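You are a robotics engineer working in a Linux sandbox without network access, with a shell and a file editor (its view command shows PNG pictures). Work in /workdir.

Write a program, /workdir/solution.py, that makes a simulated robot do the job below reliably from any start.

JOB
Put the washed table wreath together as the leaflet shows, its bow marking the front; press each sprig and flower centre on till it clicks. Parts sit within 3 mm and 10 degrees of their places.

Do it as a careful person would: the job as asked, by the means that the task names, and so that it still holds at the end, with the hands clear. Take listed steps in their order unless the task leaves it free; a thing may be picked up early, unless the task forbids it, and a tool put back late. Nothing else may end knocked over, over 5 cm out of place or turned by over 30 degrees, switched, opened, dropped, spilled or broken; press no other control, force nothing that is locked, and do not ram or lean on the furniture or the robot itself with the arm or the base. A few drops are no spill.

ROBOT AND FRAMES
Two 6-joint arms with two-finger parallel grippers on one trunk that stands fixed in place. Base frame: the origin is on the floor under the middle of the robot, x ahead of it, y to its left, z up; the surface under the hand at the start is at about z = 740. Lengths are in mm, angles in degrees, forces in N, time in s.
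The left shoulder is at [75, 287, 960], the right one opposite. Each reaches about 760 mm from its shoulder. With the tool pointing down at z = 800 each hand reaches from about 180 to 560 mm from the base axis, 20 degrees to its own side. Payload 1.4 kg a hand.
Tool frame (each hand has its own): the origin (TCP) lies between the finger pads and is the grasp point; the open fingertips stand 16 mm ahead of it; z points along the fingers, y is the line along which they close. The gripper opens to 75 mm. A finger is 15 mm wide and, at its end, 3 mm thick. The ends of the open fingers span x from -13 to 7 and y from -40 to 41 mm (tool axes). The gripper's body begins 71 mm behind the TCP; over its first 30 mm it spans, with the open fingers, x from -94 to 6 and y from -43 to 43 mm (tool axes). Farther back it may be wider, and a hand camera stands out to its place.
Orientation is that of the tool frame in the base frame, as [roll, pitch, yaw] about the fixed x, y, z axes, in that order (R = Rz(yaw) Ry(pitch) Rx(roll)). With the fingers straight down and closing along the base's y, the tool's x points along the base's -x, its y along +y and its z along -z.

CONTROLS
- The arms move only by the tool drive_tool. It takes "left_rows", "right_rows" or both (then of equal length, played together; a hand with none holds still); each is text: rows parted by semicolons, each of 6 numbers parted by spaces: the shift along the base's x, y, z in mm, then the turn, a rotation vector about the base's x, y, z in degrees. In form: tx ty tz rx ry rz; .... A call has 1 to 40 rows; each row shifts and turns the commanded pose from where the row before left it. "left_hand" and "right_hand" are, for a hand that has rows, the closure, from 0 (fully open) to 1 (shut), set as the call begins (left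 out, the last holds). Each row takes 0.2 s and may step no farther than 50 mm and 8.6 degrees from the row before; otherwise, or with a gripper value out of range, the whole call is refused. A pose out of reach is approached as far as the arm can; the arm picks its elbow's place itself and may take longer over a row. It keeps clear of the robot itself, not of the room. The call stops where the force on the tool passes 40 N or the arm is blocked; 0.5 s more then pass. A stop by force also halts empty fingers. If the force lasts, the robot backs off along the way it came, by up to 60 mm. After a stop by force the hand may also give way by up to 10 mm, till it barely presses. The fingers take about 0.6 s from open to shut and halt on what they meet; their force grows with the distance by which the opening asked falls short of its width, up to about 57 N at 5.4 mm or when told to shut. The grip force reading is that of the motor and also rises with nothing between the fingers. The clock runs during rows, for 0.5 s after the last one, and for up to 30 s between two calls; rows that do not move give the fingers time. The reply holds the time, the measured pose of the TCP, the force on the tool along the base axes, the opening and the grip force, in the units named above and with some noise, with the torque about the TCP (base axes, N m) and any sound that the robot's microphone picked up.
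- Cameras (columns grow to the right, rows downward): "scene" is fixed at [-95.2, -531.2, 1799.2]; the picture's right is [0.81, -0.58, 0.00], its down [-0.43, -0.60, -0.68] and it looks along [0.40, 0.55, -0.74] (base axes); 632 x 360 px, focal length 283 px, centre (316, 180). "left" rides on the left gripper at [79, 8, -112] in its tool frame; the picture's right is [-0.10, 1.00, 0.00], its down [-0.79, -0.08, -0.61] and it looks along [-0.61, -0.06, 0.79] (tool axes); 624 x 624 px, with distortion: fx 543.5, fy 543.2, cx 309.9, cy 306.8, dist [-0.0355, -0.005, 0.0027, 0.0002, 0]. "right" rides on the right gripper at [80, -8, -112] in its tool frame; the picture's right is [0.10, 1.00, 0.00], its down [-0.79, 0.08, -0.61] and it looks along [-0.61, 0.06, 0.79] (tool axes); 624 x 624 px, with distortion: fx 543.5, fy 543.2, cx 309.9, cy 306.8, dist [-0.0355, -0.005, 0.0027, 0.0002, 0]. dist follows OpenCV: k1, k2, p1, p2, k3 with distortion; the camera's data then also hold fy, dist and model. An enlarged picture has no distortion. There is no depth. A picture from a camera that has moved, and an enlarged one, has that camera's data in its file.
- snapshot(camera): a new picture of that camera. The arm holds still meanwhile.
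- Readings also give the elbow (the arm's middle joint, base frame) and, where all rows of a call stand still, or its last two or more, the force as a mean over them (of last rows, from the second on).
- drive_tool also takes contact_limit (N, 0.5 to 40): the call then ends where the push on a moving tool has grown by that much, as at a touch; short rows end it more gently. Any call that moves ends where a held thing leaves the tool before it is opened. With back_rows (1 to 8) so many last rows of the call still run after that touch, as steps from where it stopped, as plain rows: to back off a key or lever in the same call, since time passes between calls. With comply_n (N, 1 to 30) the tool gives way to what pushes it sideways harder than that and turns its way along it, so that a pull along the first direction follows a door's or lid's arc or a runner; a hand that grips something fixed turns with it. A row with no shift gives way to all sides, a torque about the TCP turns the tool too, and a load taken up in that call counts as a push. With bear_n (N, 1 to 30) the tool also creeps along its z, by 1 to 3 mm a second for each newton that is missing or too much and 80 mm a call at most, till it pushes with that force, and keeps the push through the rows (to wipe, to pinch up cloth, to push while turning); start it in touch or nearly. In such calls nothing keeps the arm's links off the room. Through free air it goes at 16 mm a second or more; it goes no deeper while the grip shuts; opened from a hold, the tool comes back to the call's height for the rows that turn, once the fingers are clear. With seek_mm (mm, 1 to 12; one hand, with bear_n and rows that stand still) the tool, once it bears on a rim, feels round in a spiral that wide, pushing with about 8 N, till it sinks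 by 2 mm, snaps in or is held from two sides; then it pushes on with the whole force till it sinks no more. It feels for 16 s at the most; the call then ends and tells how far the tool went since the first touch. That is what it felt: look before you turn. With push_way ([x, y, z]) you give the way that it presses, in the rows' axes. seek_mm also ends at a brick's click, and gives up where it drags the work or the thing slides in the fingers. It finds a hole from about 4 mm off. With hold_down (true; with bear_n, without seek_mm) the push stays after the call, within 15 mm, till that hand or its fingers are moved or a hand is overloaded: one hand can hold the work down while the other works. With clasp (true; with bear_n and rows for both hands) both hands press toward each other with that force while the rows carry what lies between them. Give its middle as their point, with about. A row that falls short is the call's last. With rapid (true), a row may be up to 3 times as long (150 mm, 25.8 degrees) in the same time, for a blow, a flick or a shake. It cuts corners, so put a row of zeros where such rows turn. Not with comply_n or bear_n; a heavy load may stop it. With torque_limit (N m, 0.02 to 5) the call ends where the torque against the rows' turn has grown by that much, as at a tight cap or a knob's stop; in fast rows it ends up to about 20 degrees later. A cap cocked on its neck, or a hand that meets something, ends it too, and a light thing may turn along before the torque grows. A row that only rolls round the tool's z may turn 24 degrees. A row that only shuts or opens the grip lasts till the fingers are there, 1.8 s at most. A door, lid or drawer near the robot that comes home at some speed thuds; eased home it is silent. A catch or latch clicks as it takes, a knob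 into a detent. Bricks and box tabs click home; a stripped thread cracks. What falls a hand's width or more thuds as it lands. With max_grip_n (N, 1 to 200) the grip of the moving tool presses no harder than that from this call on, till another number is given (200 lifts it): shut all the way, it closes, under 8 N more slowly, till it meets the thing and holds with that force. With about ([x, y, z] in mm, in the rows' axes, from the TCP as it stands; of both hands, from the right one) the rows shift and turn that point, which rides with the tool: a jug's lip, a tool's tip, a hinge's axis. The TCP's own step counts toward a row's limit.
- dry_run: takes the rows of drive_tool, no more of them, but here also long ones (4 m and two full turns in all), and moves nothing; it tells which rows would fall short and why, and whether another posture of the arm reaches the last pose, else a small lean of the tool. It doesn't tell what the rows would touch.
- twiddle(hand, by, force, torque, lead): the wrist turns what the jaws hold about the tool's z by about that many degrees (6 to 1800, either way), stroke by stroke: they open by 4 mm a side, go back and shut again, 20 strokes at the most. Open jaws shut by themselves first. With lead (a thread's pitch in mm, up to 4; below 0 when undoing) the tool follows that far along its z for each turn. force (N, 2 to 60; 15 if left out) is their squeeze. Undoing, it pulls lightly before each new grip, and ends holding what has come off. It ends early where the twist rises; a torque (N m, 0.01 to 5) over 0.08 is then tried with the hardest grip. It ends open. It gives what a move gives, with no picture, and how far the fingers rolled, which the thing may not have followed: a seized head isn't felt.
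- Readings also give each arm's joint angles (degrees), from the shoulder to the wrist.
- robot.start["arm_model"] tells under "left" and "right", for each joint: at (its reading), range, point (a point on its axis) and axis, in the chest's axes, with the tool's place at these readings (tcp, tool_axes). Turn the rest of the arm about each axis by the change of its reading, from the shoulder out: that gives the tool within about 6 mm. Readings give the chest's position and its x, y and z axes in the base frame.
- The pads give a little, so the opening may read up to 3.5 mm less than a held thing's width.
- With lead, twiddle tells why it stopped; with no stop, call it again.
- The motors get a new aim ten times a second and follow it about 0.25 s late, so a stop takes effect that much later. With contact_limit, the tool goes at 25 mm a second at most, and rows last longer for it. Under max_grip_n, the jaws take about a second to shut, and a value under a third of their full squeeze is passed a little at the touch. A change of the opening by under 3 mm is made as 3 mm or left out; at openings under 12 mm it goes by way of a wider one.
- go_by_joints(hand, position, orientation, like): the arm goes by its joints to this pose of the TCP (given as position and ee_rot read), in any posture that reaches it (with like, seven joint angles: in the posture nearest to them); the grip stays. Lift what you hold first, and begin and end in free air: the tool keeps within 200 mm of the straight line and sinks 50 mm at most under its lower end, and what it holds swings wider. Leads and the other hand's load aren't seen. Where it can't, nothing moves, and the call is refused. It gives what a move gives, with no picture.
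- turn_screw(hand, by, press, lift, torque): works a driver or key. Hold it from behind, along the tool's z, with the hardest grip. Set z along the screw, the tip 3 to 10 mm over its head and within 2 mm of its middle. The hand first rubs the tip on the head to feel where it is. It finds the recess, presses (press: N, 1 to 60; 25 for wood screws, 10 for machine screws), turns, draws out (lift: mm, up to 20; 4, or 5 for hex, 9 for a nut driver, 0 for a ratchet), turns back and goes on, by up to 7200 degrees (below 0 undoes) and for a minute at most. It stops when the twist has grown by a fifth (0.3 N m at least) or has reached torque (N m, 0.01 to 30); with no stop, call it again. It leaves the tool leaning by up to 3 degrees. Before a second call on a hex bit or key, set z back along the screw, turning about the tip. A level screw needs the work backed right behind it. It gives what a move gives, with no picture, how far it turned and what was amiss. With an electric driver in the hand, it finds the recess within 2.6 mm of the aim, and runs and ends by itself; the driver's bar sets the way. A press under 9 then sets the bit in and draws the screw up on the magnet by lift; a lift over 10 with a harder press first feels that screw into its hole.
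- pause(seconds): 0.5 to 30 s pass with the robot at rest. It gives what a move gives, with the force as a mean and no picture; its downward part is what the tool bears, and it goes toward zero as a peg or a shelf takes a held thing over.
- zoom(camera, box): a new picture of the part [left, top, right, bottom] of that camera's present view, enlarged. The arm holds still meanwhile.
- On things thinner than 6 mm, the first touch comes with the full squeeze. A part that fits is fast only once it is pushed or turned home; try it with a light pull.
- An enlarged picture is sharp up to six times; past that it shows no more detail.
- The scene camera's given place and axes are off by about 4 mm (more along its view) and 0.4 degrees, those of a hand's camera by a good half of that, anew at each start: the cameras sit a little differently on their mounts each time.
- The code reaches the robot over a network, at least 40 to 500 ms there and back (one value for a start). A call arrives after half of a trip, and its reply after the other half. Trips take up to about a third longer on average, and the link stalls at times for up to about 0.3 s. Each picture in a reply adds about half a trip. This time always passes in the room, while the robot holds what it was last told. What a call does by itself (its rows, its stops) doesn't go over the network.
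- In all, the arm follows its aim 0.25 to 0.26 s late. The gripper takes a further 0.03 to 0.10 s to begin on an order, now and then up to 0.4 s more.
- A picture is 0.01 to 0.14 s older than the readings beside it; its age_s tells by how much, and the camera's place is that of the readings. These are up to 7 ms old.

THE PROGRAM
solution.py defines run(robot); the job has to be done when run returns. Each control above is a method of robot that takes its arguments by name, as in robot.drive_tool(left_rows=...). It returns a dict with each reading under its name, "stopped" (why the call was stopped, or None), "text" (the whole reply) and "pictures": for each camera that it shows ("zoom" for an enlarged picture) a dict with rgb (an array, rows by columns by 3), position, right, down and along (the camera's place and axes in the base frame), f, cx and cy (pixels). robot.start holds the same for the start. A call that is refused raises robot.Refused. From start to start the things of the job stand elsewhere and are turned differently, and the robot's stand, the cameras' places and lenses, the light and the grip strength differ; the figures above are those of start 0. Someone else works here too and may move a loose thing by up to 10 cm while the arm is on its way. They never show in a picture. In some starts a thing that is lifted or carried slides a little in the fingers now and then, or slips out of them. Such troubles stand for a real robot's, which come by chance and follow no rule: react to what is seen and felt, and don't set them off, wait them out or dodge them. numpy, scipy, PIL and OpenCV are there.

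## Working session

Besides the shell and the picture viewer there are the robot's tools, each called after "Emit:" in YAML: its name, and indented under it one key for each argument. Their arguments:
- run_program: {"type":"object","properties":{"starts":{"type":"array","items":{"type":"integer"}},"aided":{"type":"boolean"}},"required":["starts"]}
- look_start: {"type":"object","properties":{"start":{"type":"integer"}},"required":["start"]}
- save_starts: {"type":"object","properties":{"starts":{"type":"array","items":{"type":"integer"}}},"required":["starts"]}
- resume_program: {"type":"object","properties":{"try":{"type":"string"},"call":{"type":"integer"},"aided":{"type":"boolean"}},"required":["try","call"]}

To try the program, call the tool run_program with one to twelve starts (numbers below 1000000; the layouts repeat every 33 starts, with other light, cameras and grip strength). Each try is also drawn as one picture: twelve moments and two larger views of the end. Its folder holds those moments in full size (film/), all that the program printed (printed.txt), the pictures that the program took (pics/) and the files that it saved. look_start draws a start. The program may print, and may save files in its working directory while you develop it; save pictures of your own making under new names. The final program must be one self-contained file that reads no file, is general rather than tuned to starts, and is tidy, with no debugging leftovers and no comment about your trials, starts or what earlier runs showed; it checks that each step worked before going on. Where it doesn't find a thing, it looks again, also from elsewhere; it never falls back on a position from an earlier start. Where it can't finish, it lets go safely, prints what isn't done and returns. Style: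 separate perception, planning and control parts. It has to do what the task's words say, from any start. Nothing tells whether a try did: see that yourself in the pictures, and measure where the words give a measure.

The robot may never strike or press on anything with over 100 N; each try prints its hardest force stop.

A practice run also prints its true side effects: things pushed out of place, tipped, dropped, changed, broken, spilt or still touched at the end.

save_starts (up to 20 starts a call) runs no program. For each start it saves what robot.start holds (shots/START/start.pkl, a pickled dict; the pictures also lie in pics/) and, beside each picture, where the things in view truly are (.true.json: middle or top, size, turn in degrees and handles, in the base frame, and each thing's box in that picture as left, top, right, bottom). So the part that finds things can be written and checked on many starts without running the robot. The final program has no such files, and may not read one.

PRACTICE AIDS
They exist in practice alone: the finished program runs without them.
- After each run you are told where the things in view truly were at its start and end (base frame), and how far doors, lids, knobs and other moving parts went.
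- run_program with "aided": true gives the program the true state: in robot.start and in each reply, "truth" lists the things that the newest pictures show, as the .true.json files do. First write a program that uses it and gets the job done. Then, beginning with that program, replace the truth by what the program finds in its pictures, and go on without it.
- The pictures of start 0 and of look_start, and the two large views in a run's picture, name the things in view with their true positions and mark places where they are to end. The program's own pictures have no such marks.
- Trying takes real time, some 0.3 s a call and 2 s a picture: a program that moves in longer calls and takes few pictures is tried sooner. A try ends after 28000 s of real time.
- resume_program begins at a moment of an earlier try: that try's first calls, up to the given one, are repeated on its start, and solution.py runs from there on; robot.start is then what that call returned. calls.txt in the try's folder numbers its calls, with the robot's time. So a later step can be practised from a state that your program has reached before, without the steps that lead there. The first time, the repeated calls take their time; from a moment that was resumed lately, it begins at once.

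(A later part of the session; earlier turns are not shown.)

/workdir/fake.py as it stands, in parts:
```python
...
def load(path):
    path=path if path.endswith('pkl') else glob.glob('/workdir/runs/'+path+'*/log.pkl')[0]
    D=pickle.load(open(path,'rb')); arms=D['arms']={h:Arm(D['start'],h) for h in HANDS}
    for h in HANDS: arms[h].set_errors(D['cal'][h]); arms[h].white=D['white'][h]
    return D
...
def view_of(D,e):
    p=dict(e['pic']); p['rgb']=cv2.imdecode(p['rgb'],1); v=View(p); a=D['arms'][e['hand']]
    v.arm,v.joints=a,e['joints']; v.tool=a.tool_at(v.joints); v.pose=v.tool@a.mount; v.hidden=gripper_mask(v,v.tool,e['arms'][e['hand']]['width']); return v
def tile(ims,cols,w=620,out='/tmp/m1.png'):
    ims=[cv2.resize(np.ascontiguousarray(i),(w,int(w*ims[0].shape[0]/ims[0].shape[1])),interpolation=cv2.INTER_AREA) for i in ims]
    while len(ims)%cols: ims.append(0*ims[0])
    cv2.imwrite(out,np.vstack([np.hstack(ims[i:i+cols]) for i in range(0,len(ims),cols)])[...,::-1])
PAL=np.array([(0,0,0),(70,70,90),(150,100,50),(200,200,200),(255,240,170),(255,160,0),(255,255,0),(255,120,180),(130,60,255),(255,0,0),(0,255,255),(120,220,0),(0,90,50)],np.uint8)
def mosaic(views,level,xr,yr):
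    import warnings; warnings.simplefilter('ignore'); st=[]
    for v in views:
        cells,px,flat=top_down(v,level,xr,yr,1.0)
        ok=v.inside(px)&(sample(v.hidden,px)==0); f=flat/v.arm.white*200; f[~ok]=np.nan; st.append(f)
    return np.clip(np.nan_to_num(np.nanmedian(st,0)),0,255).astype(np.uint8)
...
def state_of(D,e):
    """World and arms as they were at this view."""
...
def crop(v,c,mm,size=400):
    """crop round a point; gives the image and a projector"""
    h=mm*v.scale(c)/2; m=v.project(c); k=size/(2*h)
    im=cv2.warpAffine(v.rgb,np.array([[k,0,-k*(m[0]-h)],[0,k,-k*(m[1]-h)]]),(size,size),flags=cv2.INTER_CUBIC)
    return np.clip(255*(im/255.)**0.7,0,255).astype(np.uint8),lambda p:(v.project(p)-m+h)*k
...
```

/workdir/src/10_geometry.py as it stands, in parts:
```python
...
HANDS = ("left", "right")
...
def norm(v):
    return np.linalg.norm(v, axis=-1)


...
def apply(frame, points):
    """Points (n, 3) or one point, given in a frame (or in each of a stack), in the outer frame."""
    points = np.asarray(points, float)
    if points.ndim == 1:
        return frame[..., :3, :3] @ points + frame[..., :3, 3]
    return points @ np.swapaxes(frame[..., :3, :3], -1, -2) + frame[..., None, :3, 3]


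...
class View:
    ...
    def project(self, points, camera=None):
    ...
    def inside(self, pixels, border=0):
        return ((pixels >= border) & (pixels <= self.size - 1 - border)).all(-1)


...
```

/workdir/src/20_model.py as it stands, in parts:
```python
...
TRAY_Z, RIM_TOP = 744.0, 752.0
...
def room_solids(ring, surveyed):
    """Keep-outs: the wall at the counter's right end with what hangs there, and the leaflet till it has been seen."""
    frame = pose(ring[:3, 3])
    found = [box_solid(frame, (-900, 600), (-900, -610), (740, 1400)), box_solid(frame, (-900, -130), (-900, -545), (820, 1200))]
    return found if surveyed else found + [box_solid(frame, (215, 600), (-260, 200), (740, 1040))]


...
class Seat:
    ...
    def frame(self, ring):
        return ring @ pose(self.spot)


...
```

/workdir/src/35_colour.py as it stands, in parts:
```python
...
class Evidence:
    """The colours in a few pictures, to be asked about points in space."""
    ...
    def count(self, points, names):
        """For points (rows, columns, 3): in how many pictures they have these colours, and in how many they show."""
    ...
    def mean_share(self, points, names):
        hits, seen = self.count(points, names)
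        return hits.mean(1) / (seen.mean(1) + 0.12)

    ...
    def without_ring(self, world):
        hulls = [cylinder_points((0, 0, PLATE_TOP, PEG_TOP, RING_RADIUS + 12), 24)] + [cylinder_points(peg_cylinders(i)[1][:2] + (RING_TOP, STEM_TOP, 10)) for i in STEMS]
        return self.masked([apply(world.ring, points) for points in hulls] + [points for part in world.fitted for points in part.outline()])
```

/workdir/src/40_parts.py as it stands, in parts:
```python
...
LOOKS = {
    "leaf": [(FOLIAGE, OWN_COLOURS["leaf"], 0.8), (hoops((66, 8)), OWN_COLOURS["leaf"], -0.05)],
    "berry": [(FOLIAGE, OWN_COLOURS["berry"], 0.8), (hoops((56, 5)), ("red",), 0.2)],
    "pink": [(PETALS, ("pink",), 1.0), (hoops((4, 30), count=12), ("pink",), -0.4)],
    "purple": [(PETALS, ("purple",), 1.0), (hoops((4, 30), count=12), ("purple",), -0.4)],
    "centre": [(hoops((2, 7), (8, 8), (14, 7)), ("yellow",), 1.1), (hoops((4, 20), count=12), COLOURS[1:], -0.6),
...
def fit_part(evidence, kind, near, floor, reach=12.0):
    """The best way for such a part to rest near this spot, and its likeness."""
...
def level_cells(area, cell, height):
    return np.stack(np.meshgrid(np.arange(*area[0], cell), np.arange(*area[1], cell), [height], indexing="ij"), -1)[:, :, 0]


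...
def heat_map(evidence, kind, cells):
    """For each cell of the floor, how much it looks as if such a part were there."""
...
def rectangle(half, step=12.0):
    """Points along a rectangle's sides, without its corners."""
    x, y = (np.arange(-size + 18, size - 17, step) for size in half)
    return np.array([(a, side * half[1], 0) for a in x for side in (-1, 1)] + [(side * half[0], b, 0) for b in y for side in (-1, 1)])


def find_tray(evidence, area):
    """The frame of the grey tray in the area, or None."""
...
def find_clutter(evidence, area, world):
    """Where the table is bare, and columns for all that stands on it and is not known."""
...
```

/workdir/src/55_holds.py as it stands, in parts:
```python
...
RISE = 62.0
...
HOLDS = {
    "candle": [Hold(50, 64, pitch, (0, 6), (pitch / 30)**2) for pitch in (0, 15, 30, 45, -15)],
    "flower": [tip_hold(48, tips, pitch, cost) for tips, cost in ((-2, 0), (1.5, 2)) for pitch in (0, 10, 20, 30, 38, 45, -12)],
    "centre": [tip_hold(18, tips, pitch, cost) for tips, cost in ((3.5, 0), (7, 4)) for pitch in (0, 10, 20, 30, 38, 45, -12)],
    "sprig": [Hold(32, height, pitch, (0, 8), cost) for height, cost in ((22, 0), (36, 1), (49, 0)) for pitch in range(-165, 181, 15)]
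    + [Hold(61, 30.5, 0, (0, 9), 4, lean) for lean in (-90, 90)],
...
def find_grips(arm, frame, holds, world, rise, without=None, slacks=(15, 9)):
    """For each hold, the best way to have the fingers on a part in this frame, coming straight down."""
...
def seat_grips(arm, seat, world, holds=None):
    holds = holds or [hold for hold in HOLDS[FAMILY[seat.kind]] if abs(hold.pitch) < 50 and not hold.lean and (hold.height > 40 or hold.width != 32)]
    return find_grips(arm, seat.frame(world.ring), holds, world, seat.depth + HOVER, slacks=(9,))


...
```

```bash
cd /workdir && for s in 34 36 43; do echo == $s; grep -v '^   \(inhand\|align\|look\|engage\|press\|pick\|handed\|set_down\)' runs/016_start$s/notes.txt | cut -c1-230 | awk '!s[substr($0,1,18) substr($0,22,60)]++' | tail -32; done
```

```text
== 34
      ! call 144 ['go', '<genexpr>', 'run_along'] {'left hand out of reach, approached as far as the arm can': 'row 1 (row 1: the arm would meet the other arm; short by 10.0 mm and 1.0 degrees)'}
   XX 144 set_down NoWay the left arm didn't get where it was sent
Traceback (most recent call last):
  File "solution.py", line 2051, in work
    self.run_errand(seats)
    ~~~~~~~~~~~~~~~^^^^^^^
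  File "solution.py", line 2098, in w
    try: r = f(*a, **k)
             ~^^^^^^^^^
  File "solution.py", line 2036, in run_errand
    self.fit_on(arm, errand.seat)
    ~~~~~~~~~~~^^^^^^^^^^^^^^^^^^
  File "solution.py", line 2023, in fit_on
    raise NoWay(f"a {seat.kind} part didn't go on")
<run_path>.NoWay: a berry part didn't go on

During handling of the above exception, another exception occurred:
  File "solution.py", line 2141, in run
    try: _run(Spy(robot))
         ~~~~^^^^^^^^^^^^
  File "solution.py", line 2063, in run
    Job(robot).work()
    ~~~~~~~~~~~~~~~^^
  File "solution.py", line 2057, in work
    self.set_down(arm, *plan_setting_down(arm, self.world, self.arms))
    ~~~~~~~~~~~~~^^^^^^^^^^^^^^^^^^^^^^^^^^^^^^^^^^^^^^^^^^^^^^^^^^^^^
  File "solution.py", line 1937, in set_down
    driver.go(arm, arm.solve(shifted(tool, RISE * Z)))
    ~~~~~~~~~^^^^^^^^^^^^^^^^^^^^^^^^^^^^^^^^^^^^^^^^^
  File "solution.py", line 1735, in go
    raise NoWay(f"the {arm.hand} arm didn't get where it was sent")
<run_path>.NoWay: the left arm didn't get where it was sent
== 36
  File "solution.py", line 2051, in work
    self.run_errand(seats)
    ~~~~~~~~~~~~~~~^^^^^^^
  File "solution.py", line 2098, in w
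    try: r = f(*a, **k)
             ~^^^^^^^^^
  File "solution.py", line 2036, in run_errand
    self.fit_on(arm, errand.seat)
    ~~~~~~~~~~~^^^^^^^^^^^^^^^^^^
  File "solution.py", line 2016, in fit_on
    grip, tool = self.take_aim(arm, seat)
                 ~~~~~~~~~~~~~^^^^^^^^^^^
  File "solution.py", line 1959, in take_aim
    driver.go(arm, arm.solve(shifted(tool, (seat.depth + HOVER) * Z)))
    ~~~~~~~~~^^^^^^^^^^^^^^^^^^^^^^^^^^^^^^^^^^^^^^^^^^^^^^^^^^^^^^^^^
  File "solution.py", line 1735, in go
    raise NoWay(f"the {arm.hand} arm didn't get where it was sent")
<run_path>.NoWay: the right arm didn't get where it was sent

During handling of the above exception, another exception occurred:
  File "solution.py", line 2141, in run
    try: _run(Spy(robot))
         ~~~~^^^^^^^^^^^^
  File "solution.py", line 2063, in run
    Job(robot).work()
    ~~~~~~~~~~~~~~~^^
  File "solution.py", line 2057, in work
    self.set_down(arm, *plan_setting_down(arm, self.world, self.arms))
    ~~~~~~~~~~~~~^^^^^^^^^^^^^^^^^^^^^^^^^^^^^^^^^^^^^^^^^^^^^^^^^^^^^
  File "solution.py", line 1937, in set_down
    driver.go(arm, arm.solve(shifted(tool, RISE * Z)))
    ~~~~~~~~~^^^^^^^^^^^^^^^^^^^^^^^^^^^^^^^^^^^^^^^^^
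== 43
ERRAND 871 leaf [603.2 392.7 774.8] up l h49p30 c0 o47 [] l c3 
ERRAND 875 leaf [610.  400.3 761.7] ly l h22p-60 c0 o47 ['h49p30'] r c3 
ERRAND 879 leaf [602.9 392.6 775.1] up l h49p30 c0 o47 [] l c3 
ERRAND 883 leaf [609.9 400.7 761.4] ly l h22p-60 c0 o47 ['h49p30'] r c3 
ERRAND 887 leaf [603.  392.2 775. ] up l h49p30 c0 o47 [] l c3 
ERRAND 891 leaf [609.8 400.2 761.4] ly l h22p-60 c0 o47 ['h49p30'] r c3 
ERRAND 895 purple [ 616.6 -146.   758.2] up r h-0p30 c1 o63 [] r c4 
ERRAND 930 pink [ 538.7 -143.6  758.1] up r h-0p30 c1 o63 [] r c4 
ERRAND 955 purple [ 536.2 -233.7  757.8] up r h2p10 c2 o63 [] r c3 STAGE
ERRAND 969 purple [327.6 100.6 744. ] up l h3p20 c3 o63 [] l c5 
ERRAND 993 pink [ 614.2 -236.3  758.1] up r h3p20 c3 o63 [] r c4 STAGE
ERRAND 1006 pink [327.6 100.6 744. ] up l h3p30 c3 o63 [] l c6 
ERRAND 1032 centre [ 439.3 -217.2  750.9] up r h5p30 c1 o33 [] r c6 
   XX 1116 run_errand NoWay a centre part didn't go on
ERRAND 1120 centre [377.6   0.6 748. ] up l h4p0 c0 o33 [] l c5 
      ! call 1182 ['press', 'shift', 'line'] {'heard': 'snap'}
ERRAND 1185 centre [ 614.2 -323.5  747.5] up r h5p30 c1 o33 [] r c6 
   XX 1250 run_errand NoWay a centre part didn't go on
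ERRAND 1254 centre [377.6   0.6 748. ] up l h5p20 c1 o33 [] l c5 
   XX 1322 run_errand NoWay a centre part didn't go on
ERRAND 1328 centre [377.6   0.6 748. ] up l h5p20 c1 o33 [] l c5 
   XX 1390 run_errand NoWay a centre part didn't go on
ERRAND 1396 centre [377.6   0.6 748. ] up l h5p20 c1 o33 [] l c5 
   XX 1456 run_errand NoWay a centre part didn't go on
ERRAND 1461 centre [377.6   0.6 748. ] up l h5p20 c1 o33 [] l c5 
   XX 1525 run_errand NoWay a centre part didn't go on
ERRAND 1531 centre [377.6   0.6 748. ] up l h5p20 c1 o33 [] l c5 
   XX 1596 run_errand NoWay a centre part didn't go on
ERRAND 1602 centre [377.6   0.6 748. ] up l h5p20 c1 o33 [] l c5 
   XX 1665 run_errand NoWay a centre part didn't go on
ERRAND 1670 centre [377.6   0.6 748. ] up l h5p20 c1 o33 [] l c5 
   XX 1735 run_errand NoWay a centre part didn't go on
```

```bash
cd /workdir && for s in 34 36; do echo == $s; grep  '^      !\|XX\|^ring\|^survey' runs/016_start$s/notes.txt | cut -c1-250 | head -22; done; grep -n 'ERRAND 8[5-9]' -A1 runs/016_start43/notes.txt | cut -c1-200 | head -30
```

```text
== 34
ring [411.3 -47.1] 10.9 off [ 0.3 -1.1  0. ]
survey 70 {'candle': 1, 'berry': 4, 'leaf': 4, 'purple': 2, 'pink': 2, 'centre': 4} trays 2 room 136
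   XX 70 plan_errand NoWay no way found to bring a candle part to its place
   XX 70 plan_errand NoWay no way found to bring a candle part to its place
   XX 70 plan_errand NoWay no way found to bring a candle part to its place
   XX 70 plan_errand NoWay no way found to bring a candle part to its place
   XX 70 plan_errand NoWay no way found to bring a candle part to its place
   XX 70 plan_errand NoWay no way found to bring a candle part to its place
   XX 70 plan_errand NoWay no way found to bring a candle part to its place
   XX 138 run_errand NoWay a berry part didn't go on
      ! call 140 ['go', '<genexpr>', 'run_along'] {'left hand out of reach, approached as far as the arm can': 'row 3 (row 3: the arm would meet the other arm; short by 13.0 mm and 1.0 degrees)'}
      ! call 142 ['go', '<genexpr>', 'run_along'] {'left hand out of reach, approached as far as the arm can': 'row 1 (row 1: the arm would meet the other arm; short by 9.0 mm and 1.0 degrees)'}
      ! call 144 ['go', '<genexpr>', 'run_along'] {'left hand out of reach, approached as far as the arm can': 'row 1 (row 1: the arm would meet the other arm; short by 10.0 mm and 1.0 degrees)'}
   XX 144 set_down NoWay the left arm didn't get where it was sent
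== 36
ring [478.6 168.7] 161.8 off [ 6.6 -5.3  0. ]
survey 69 {'candle': 1, 'berry': 4, 'leaf': 4, 'purple': 2, 'pink': 2, 'centre': 4} trays 2 room 162
      ! call 126 ['press', 'shift', 'line'] {'heard': 'snap'}
   XX 185 run_errand NoWay a berry part didn't go on
   XX 242 run_errand NoWay a berry part didn't go on
   XX 320 run_errand NoWay a berry part didn't go on
   XX 378 run_errand NoWay a berry part didn't go on
   XX 435 run_errand NoWay a berry part didn't go on
   XX 491 run_errand NoWay a berry part didn't go on
   XX 550 run_errand NoWay a berry part didn't go on
   XX 616 run_errand NoWay a berry part didn't go on
   XX 682 run_errand NoWay a berry part didn't go on
   XX 796 run_errand NoWay a leaf part didn't go on
   XX 905 run_errand NoWay a leaf part didn't go on
   XX 1003 run_errand NoWay a leaf part didn't go on
   XX 1110 run_errand NoWay a leaf part didn't go on
   XX 1209 run_errand NoWay a leaf part didn't go on
   XX 1323 run_errand NoWay a leaf part didn't go on
   XX 1447 run_errand NoWay a leaf part didn't go on
      ! call 1450 ['set_down', 'line'] {'stopped in row 13 (left hand)': "the force on the tool changed by as much as was asked; the commanded pose now lies on the row's line, as far along as the tool got"}
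   XX 1540 run_errand NoWay a leaf part didn't go on
   XX 1676 run_errand NoWay a leaf part didn't go on
182:ERRAND 855 leaf [600.2 394.7 775.2] up l h49p30 c0 o47 [] l c3 
183-   look False [  9.6   5.2 -12.8] est-true [  8.2   2.3 -11.7] tilt 0
184:ERRAND 859 leaf [609.8 399.9 762.3] ly l h22p-60 c0 o47 ['h49p30'] r c3 
185-   look False [-6.9 -7.6 12.6] est-true [ 1.3 -5.2  1. ] tilt 0
186:ERRAND 863 leaf [602.8 392.4 775. ] up l h49p30 c0 o47 [] l c3 
187-   look False [  7.1   7.3 -13. ] est-true [  8.3   2.  -12. ] tilt 0
188:ERRAND 867 leaf [609.9 399.6 762. ] ly l h22p-60 c0 o47 ['h49p30'] r c3 
189-   look False [-6.7 -7.  12.9] est-true [ 1.6 -4.9  0.8] tilt 0
190:ERRAND 871 leaf [603.2 392.7 774.8] up l h49p30 c0 o47 [] l c3 
191-   look False [  6.8   7.6 -13.1] est-true [  8.5   2.7 -12.3] tilt 0
192:ERRAND 875 leaf [610.  400.3 761.7] ly l h22p-60 c0 o47 ['h49p30'] r c3 
193-   look False [-7.1 -7.7 13.4] est-true [ 1.3 -5.   1.1] tilt 0
194:ERRAND 879 leaf [602.9 392.6 775.1] up l h49p30 c0 o47 [] l c3 
195-   look False [  7.    8.1 -13.7] est-true [  8.3   3.1 -12.6] tilt 0
196:ERRAND 883 leaf [609.9 400.7 761.4] ly l h22p-60 c0 o47 ['h49p30'] r c3 
197-   look False [-6.8 -8.5 13.6] est-true [ 1.5 -5.4  1. ] tilt 0
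198:ERRAND 887 leaf [603.  392.2 775. ] up l h49p30 c0 o47 [] l c3 
199-   look False [  6.7   8.  -13.5] est-true [  8.2   2.6 -12.6] tilt 0
200:ERRAND 891 leaf [609.8 400.2 761.4] ly l h22p-60 c0 o47 ['h49p30'] r c3 
201-   look False [-6.6 -7.8 13.6] est-true [ 1.6 -5.2  1.1] tilt 0
202:ERRAND 895 purple [ 616.6 -146.   758.2] up r h-0p30 c1 o63 [] r c4 
203-   look True [ 1.6 -0.2  0.8] est-true [2.6 0.2 1.1] tilt 0
```

```bash
cd /workdir && cat /tmp/plan1.py | head -50; cat /tmp/worlds.py; cat > /tmp/t.py <<'E'
import sys;sys.path.insert(0,'/workdir')
from fake import *
D=load('016_start34')
views=[view_of(D,e) for e in D['views'] if e['who']=='survey']
print(len(views),[e['who'] for e in D['views']][:40])
e=[e for e in D['views'] if e['who']=='close_look'][0]
W,_=state_of(D,e); x,y=W.ring[:2,3]
sides = ((y + 130, y + 580), (y - 580, y - 130))
vs=[[v for v in views if v.arm.hand==h] for h in HANDS]
W.trays=[find_tray(Evidence(own), ((x - 200, x + 400), side)) for own, side in zip(vs, sides)]
area=((x - 200, x + 400), (y - 580, y + 580))
W.bare,cl=find_clutter(Evidence(views),area,W)
c=[p for p in W.loose if p.kind=='candle'][0]; print(c.middle)
im=mosaic(views,744,area[0],area[1])
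for s in cl:
    m=(s.low+s.high)/2; cv2.rectangle(im,(int(s.low[1]-area[1][0]),int(s.low[0]-area[0][0])),(int(s.high[1]-area[1][0]),int(s.high[0]-area[0][0])),(255,0,0) if s.high[2]>800 else (255,255,0))
cv2.imwrite('/tmp/m1.png',im[::-1,::-1,::-1])
arms=list(D['arms'].values())
for name,room in (('none',[]),('room',room_solids(W.ring,True)),('clutter',cl)):
    W.room=room
    for a in arms:
        print(name,a.hand,[(g.hold.pitch,round(g.cost,1)) for g in find_grips(a,c.frame,HOLDS['candle'],W,RISE,c)],[(g.hold.pitch,round(g.cost,1)) for g in seat_grips(a,W.steps[0][0],W)])
E
python3 /tmp/t.py
```

```text
exec(open('/workdir/fake.py').read())
def hs(h): return f"h{h.height:.0f}p{h.pitch}"+(f"L{h.lean}" if h.lean else "")
for s in map(int,sys.argv[1:]):
    W,arms=world_of(s); print('start',s,len(W.room))
    for step in W.steps:
        n=0
        while any(not x.filled for x in step) and n<8:
            n+=1
            seats=[x for x in step if not x.filled]; parts=[p for p in W.loose if p.kind in {x.kind for x in seats}]
            t=time.time()
            try: e=plan_errand(parts,seats,arms,W)
            except NoWay as ex: print('  NOWAY',ex,[(p.middle,p.axis) for p in parts]); break
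            print(f"  {time.time()-t:4.1f}s",e.part.kind,e.part.middle,'up' if e.part.upright else 'ly',e.pick.arm.hand[0],hs(e.pick.hold),f"{e.pick.cost:.0f} o{e.pick.opening}",[hs(m.hold) for m in e.meetings],e.put.arm.hand[0],hs(e.put.hold),f"{e.put.cost:.0f}",'STAGE' if e.seat is None else '')
            if e.seat: e.seat.filled=True; W.loose.remove(e.part)
            else: e.part.frame=e.spot
exec(open('/workdir/fake.py').read())
out={}
for s in range(33,44):
    D=load(f'013_start{s}'); x,y=D['ring'][:2,3]; W=World(); W.ring=D['ring']; t0=time.time(); W.surveyed=True
    for h,yr,want in (('left',(y+130,y+580),dict(berry=4,leaf=4)),('right',(y-580,y-130),dict(candle=1,pink=2,purple=2,centre=4))):
        vs=[view_of(D,e) for e in D['views'] if e['who']=='survey' and e['hand']==h]
        ev=Evidence(vs); xr=(x-200,x+400)
        tr=find_tray(ev,(xr,yr)); W.trays+=[tr] if tr is not None else []
        ps=find_parts(ev,want,(xr,yr),W); W.loose+=ps
        if h=='left': W.tray_pegs+=[apply(tr,[a,b,756.]) for a in (-108,-36,36,108) for b in (-43,43)]
        else: W.tray_pegs+=[np.r_[p.middle[:2],760] for p in ps if p.family=='flower']
    ev=Evidence([view_of(D,e) for e in D['views']])
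    W.bare,W.room=find_clutter(ev,((x-200,x+400),(y-580,y+580)),W)
    T=[t for e in D['views'] for t in e['truth'] if 'size' in t]; r=[t['centre'] for t in T if t['name']=='wreath ring'][0]; off=np.r_[D['ring'][:2,3]-r[:2],0]
    err=[]
    for p in W.loose:
        t=min(T,key=lambda t:norm(t['centre']+off-p.middle)); err.append(norm(t['centre']+off-p.middle))
    print(s,'t%.1f'%(time.time()-t0),len(W.loose),len(W.room),np.round(err).astype(int))
    out[s]=dict(ring=W.ring,trays=W.trays,pegs=W.tray_pegs,bare=W.bare,room=[(c.low,c.high) for c in W.room],loose=[(p.kind,p.frame) for p in W.loose],start={k:v for k,v in D['start'].items()},cal=D['cal'])
pickle.dump(out,open('/workdir/worlds.pkl','wb'))
16 ['find_ring', 'measure_ring', 'measure_ring', 'measure_ring', 'measure_ring', 'measure_ring', 'measure_ring', 'measure_ring', 'measure_ring', 'measure_ring', 'measure_ring', 'measure_ring', 'measure_ring', 'measure_ring', 'measure_ring', 'survey', 'survey', 'survey', 'survey', 'survey', 'survey', 'survey', 'survey', 'survey', 'survey', 'survey', 'survey', 'survey', 'survey', 'survey', 'survey', 'close_look', 'close_look', 'take_aim', 'take_aim', 'take_aim', 'take_aim', 'take_aim', 'take_aim', 'take_aim']
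[764.8  29.8 793.8]
none left [] [(15, np.float64(2.8)), (30, np.float64(3.5)), (45, np.float64(4.8)), (-15, np.float64(5.2)), (0, np.float64(6.2))]
none right [] [(15, np.float64(2.8)), (0, np.float64(2.9)), (30, np.float64(3.5)), (-15, np.float64(3.9)), (45, np.float64(4.8))]
room left [] [(15, np.float64(2.8)), (30, np.float64(3.5)), (45, np.float64(4.8)), (-15, np.float64(5.2)), (0, np.float64(6.2))]
room right [] [(15, np.float64(2.8)), (0, np.float64(2.9)), (30, np.float64(3.5)), (-15, np.float64(3.9)), (45, np.float64(4.8))]
clutter left [] [(15, np.float64(2.8)), (30, np.float64(3.5)), (45, np.float64(4.8)), (-15, np.float64(5.2)), (0, np.float64(6.2))]
clutter right [] [(15, np.float64(2.8)), (0, np.float64(2.9)), (30, np.float64(3.5)), (-15, np.float64(3.9)), (45, np.float64(4.8))]
```

View /tmp/m1.png

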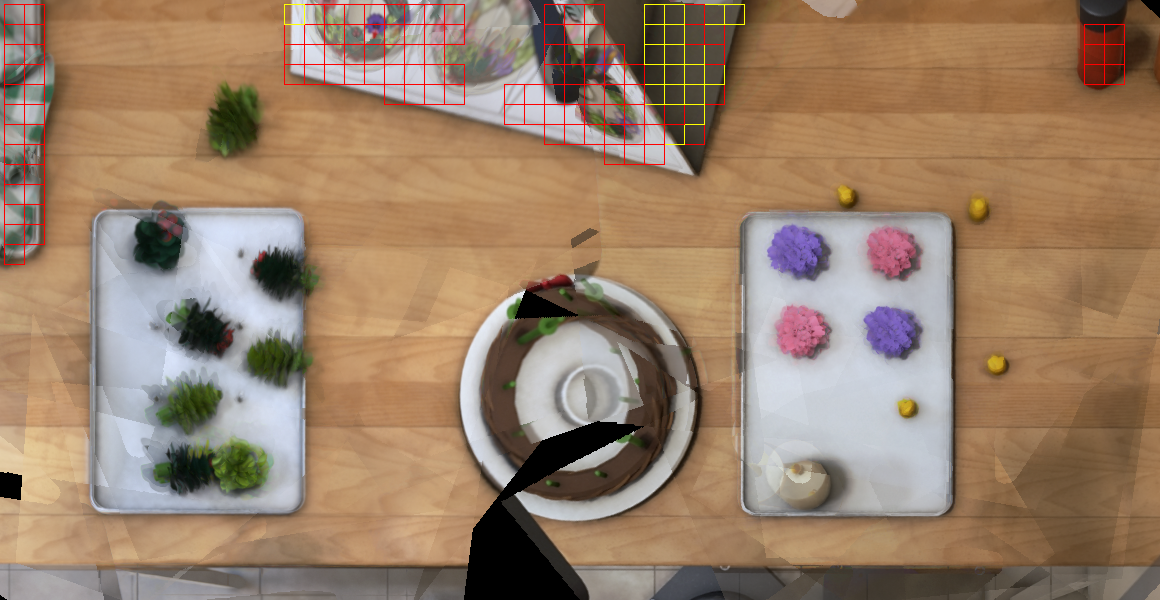

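```bash
cd /workdir && cat > /tmp/t.py <<'E'
import sys;sys.path.insert(0,'/workdir')
from fake import *
D=load('016_start34')
views=[view_of(D,e) for e in D['views'] if e['who']=='survey']
e=[e for e in D['views'] if e['who']=='close_look'][0]
W,_=state_of(D,e); x,y=W.ring[:2,3]
area=((x - 200, x + 400), (y - 580, y + 580))
ev=Evidence(views).without_ring(W)
cells=level_cells(area,3.0,TRAY_Z); heat=heat_map(ev,'candle',cells)
for k in range(6):
    near=cells[np.unravel_index(heat.argmax(),heat.shape)]; p,w=fit_part(ev,'candle',near,744,6.0)
    print(near,round(float(heat.max()),2),p.middle,round(w,2),[ (round(float(ev.mean_share(apply(p.frame[None],pts),n)[0]),2),round(float(ev.count(apply(p.frame[None],pts),n)[1].mean()),1)) for pts,n,_ in LOOKS['candle']])
    heat[norm((cells-near)[...,:2])<20]=0
T=[t for e in D['views'] for t in (e['truth'] or []) if t['name']=='battery candle'][0]; c=np.array(T['centre']); print(c)
p,w=fit_part(ev,'candle',c,744,6.0);print(p.middle,w)
ims=[]
for v,l in zip(views,ev.labels):
    if v.inside(v.project(c)):
        im,pr=crop(v,c+20*Z,160,200); v2=copy(v); v2.rgb=PAL[l]; ims+=[im,crop(v2,c+20*Z,160,200)[0]]
tile(ims,6,200)
E
python3 /tmp/t.py
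```

```text
[757.3  35.9 744. ] 0.56 [759.3  33.  797.7] 0.7 [(0.87, 1.0), (0.73, 1.0), (0.17, 1.0), (0.13, 1.7)]
[775.3  26.9 744. ] 0.4 [760.   32.6 797.2] 0.7 [(0.87, 1.0), (0.73, 1.0), (0.17, 1.0), (0.14, 1.7)]
[ 328.3 -270.1  744. ] 0.34 [ 325.3 -272.8  796.1] 0.66 [(0.53, 2.0), (0.93, 2.8), (0.0, 2.8), (0.22, 3.3)]
[ 340.3 -378.1  744. ] 0.21 [ 340.5 -379.6  797.3] 0.38 [(0.24, 4.0), (0.87, 4.5), (0.0, 4.5), (0.0, 4.4)]
[ 373.3 -360.1  744. ] 0.15 [ 370.5 -360.5  797.3] 0.35 [(0.16, 6.0), (0.95, 5.8), (0.0, 5.9), (0.01, 6.1)]
[ 493.3 -339.1  744. ] 0.14 [ 494.  -340.2  797.3] 0.29 [(0.22, 4.3), (0.66, 4.8), (0.03, 5.0), (0.0, 5.2)]
[ 326. -273.  797.]
[ 325.3 -272.8  796.1] 0.6634408221910022
```

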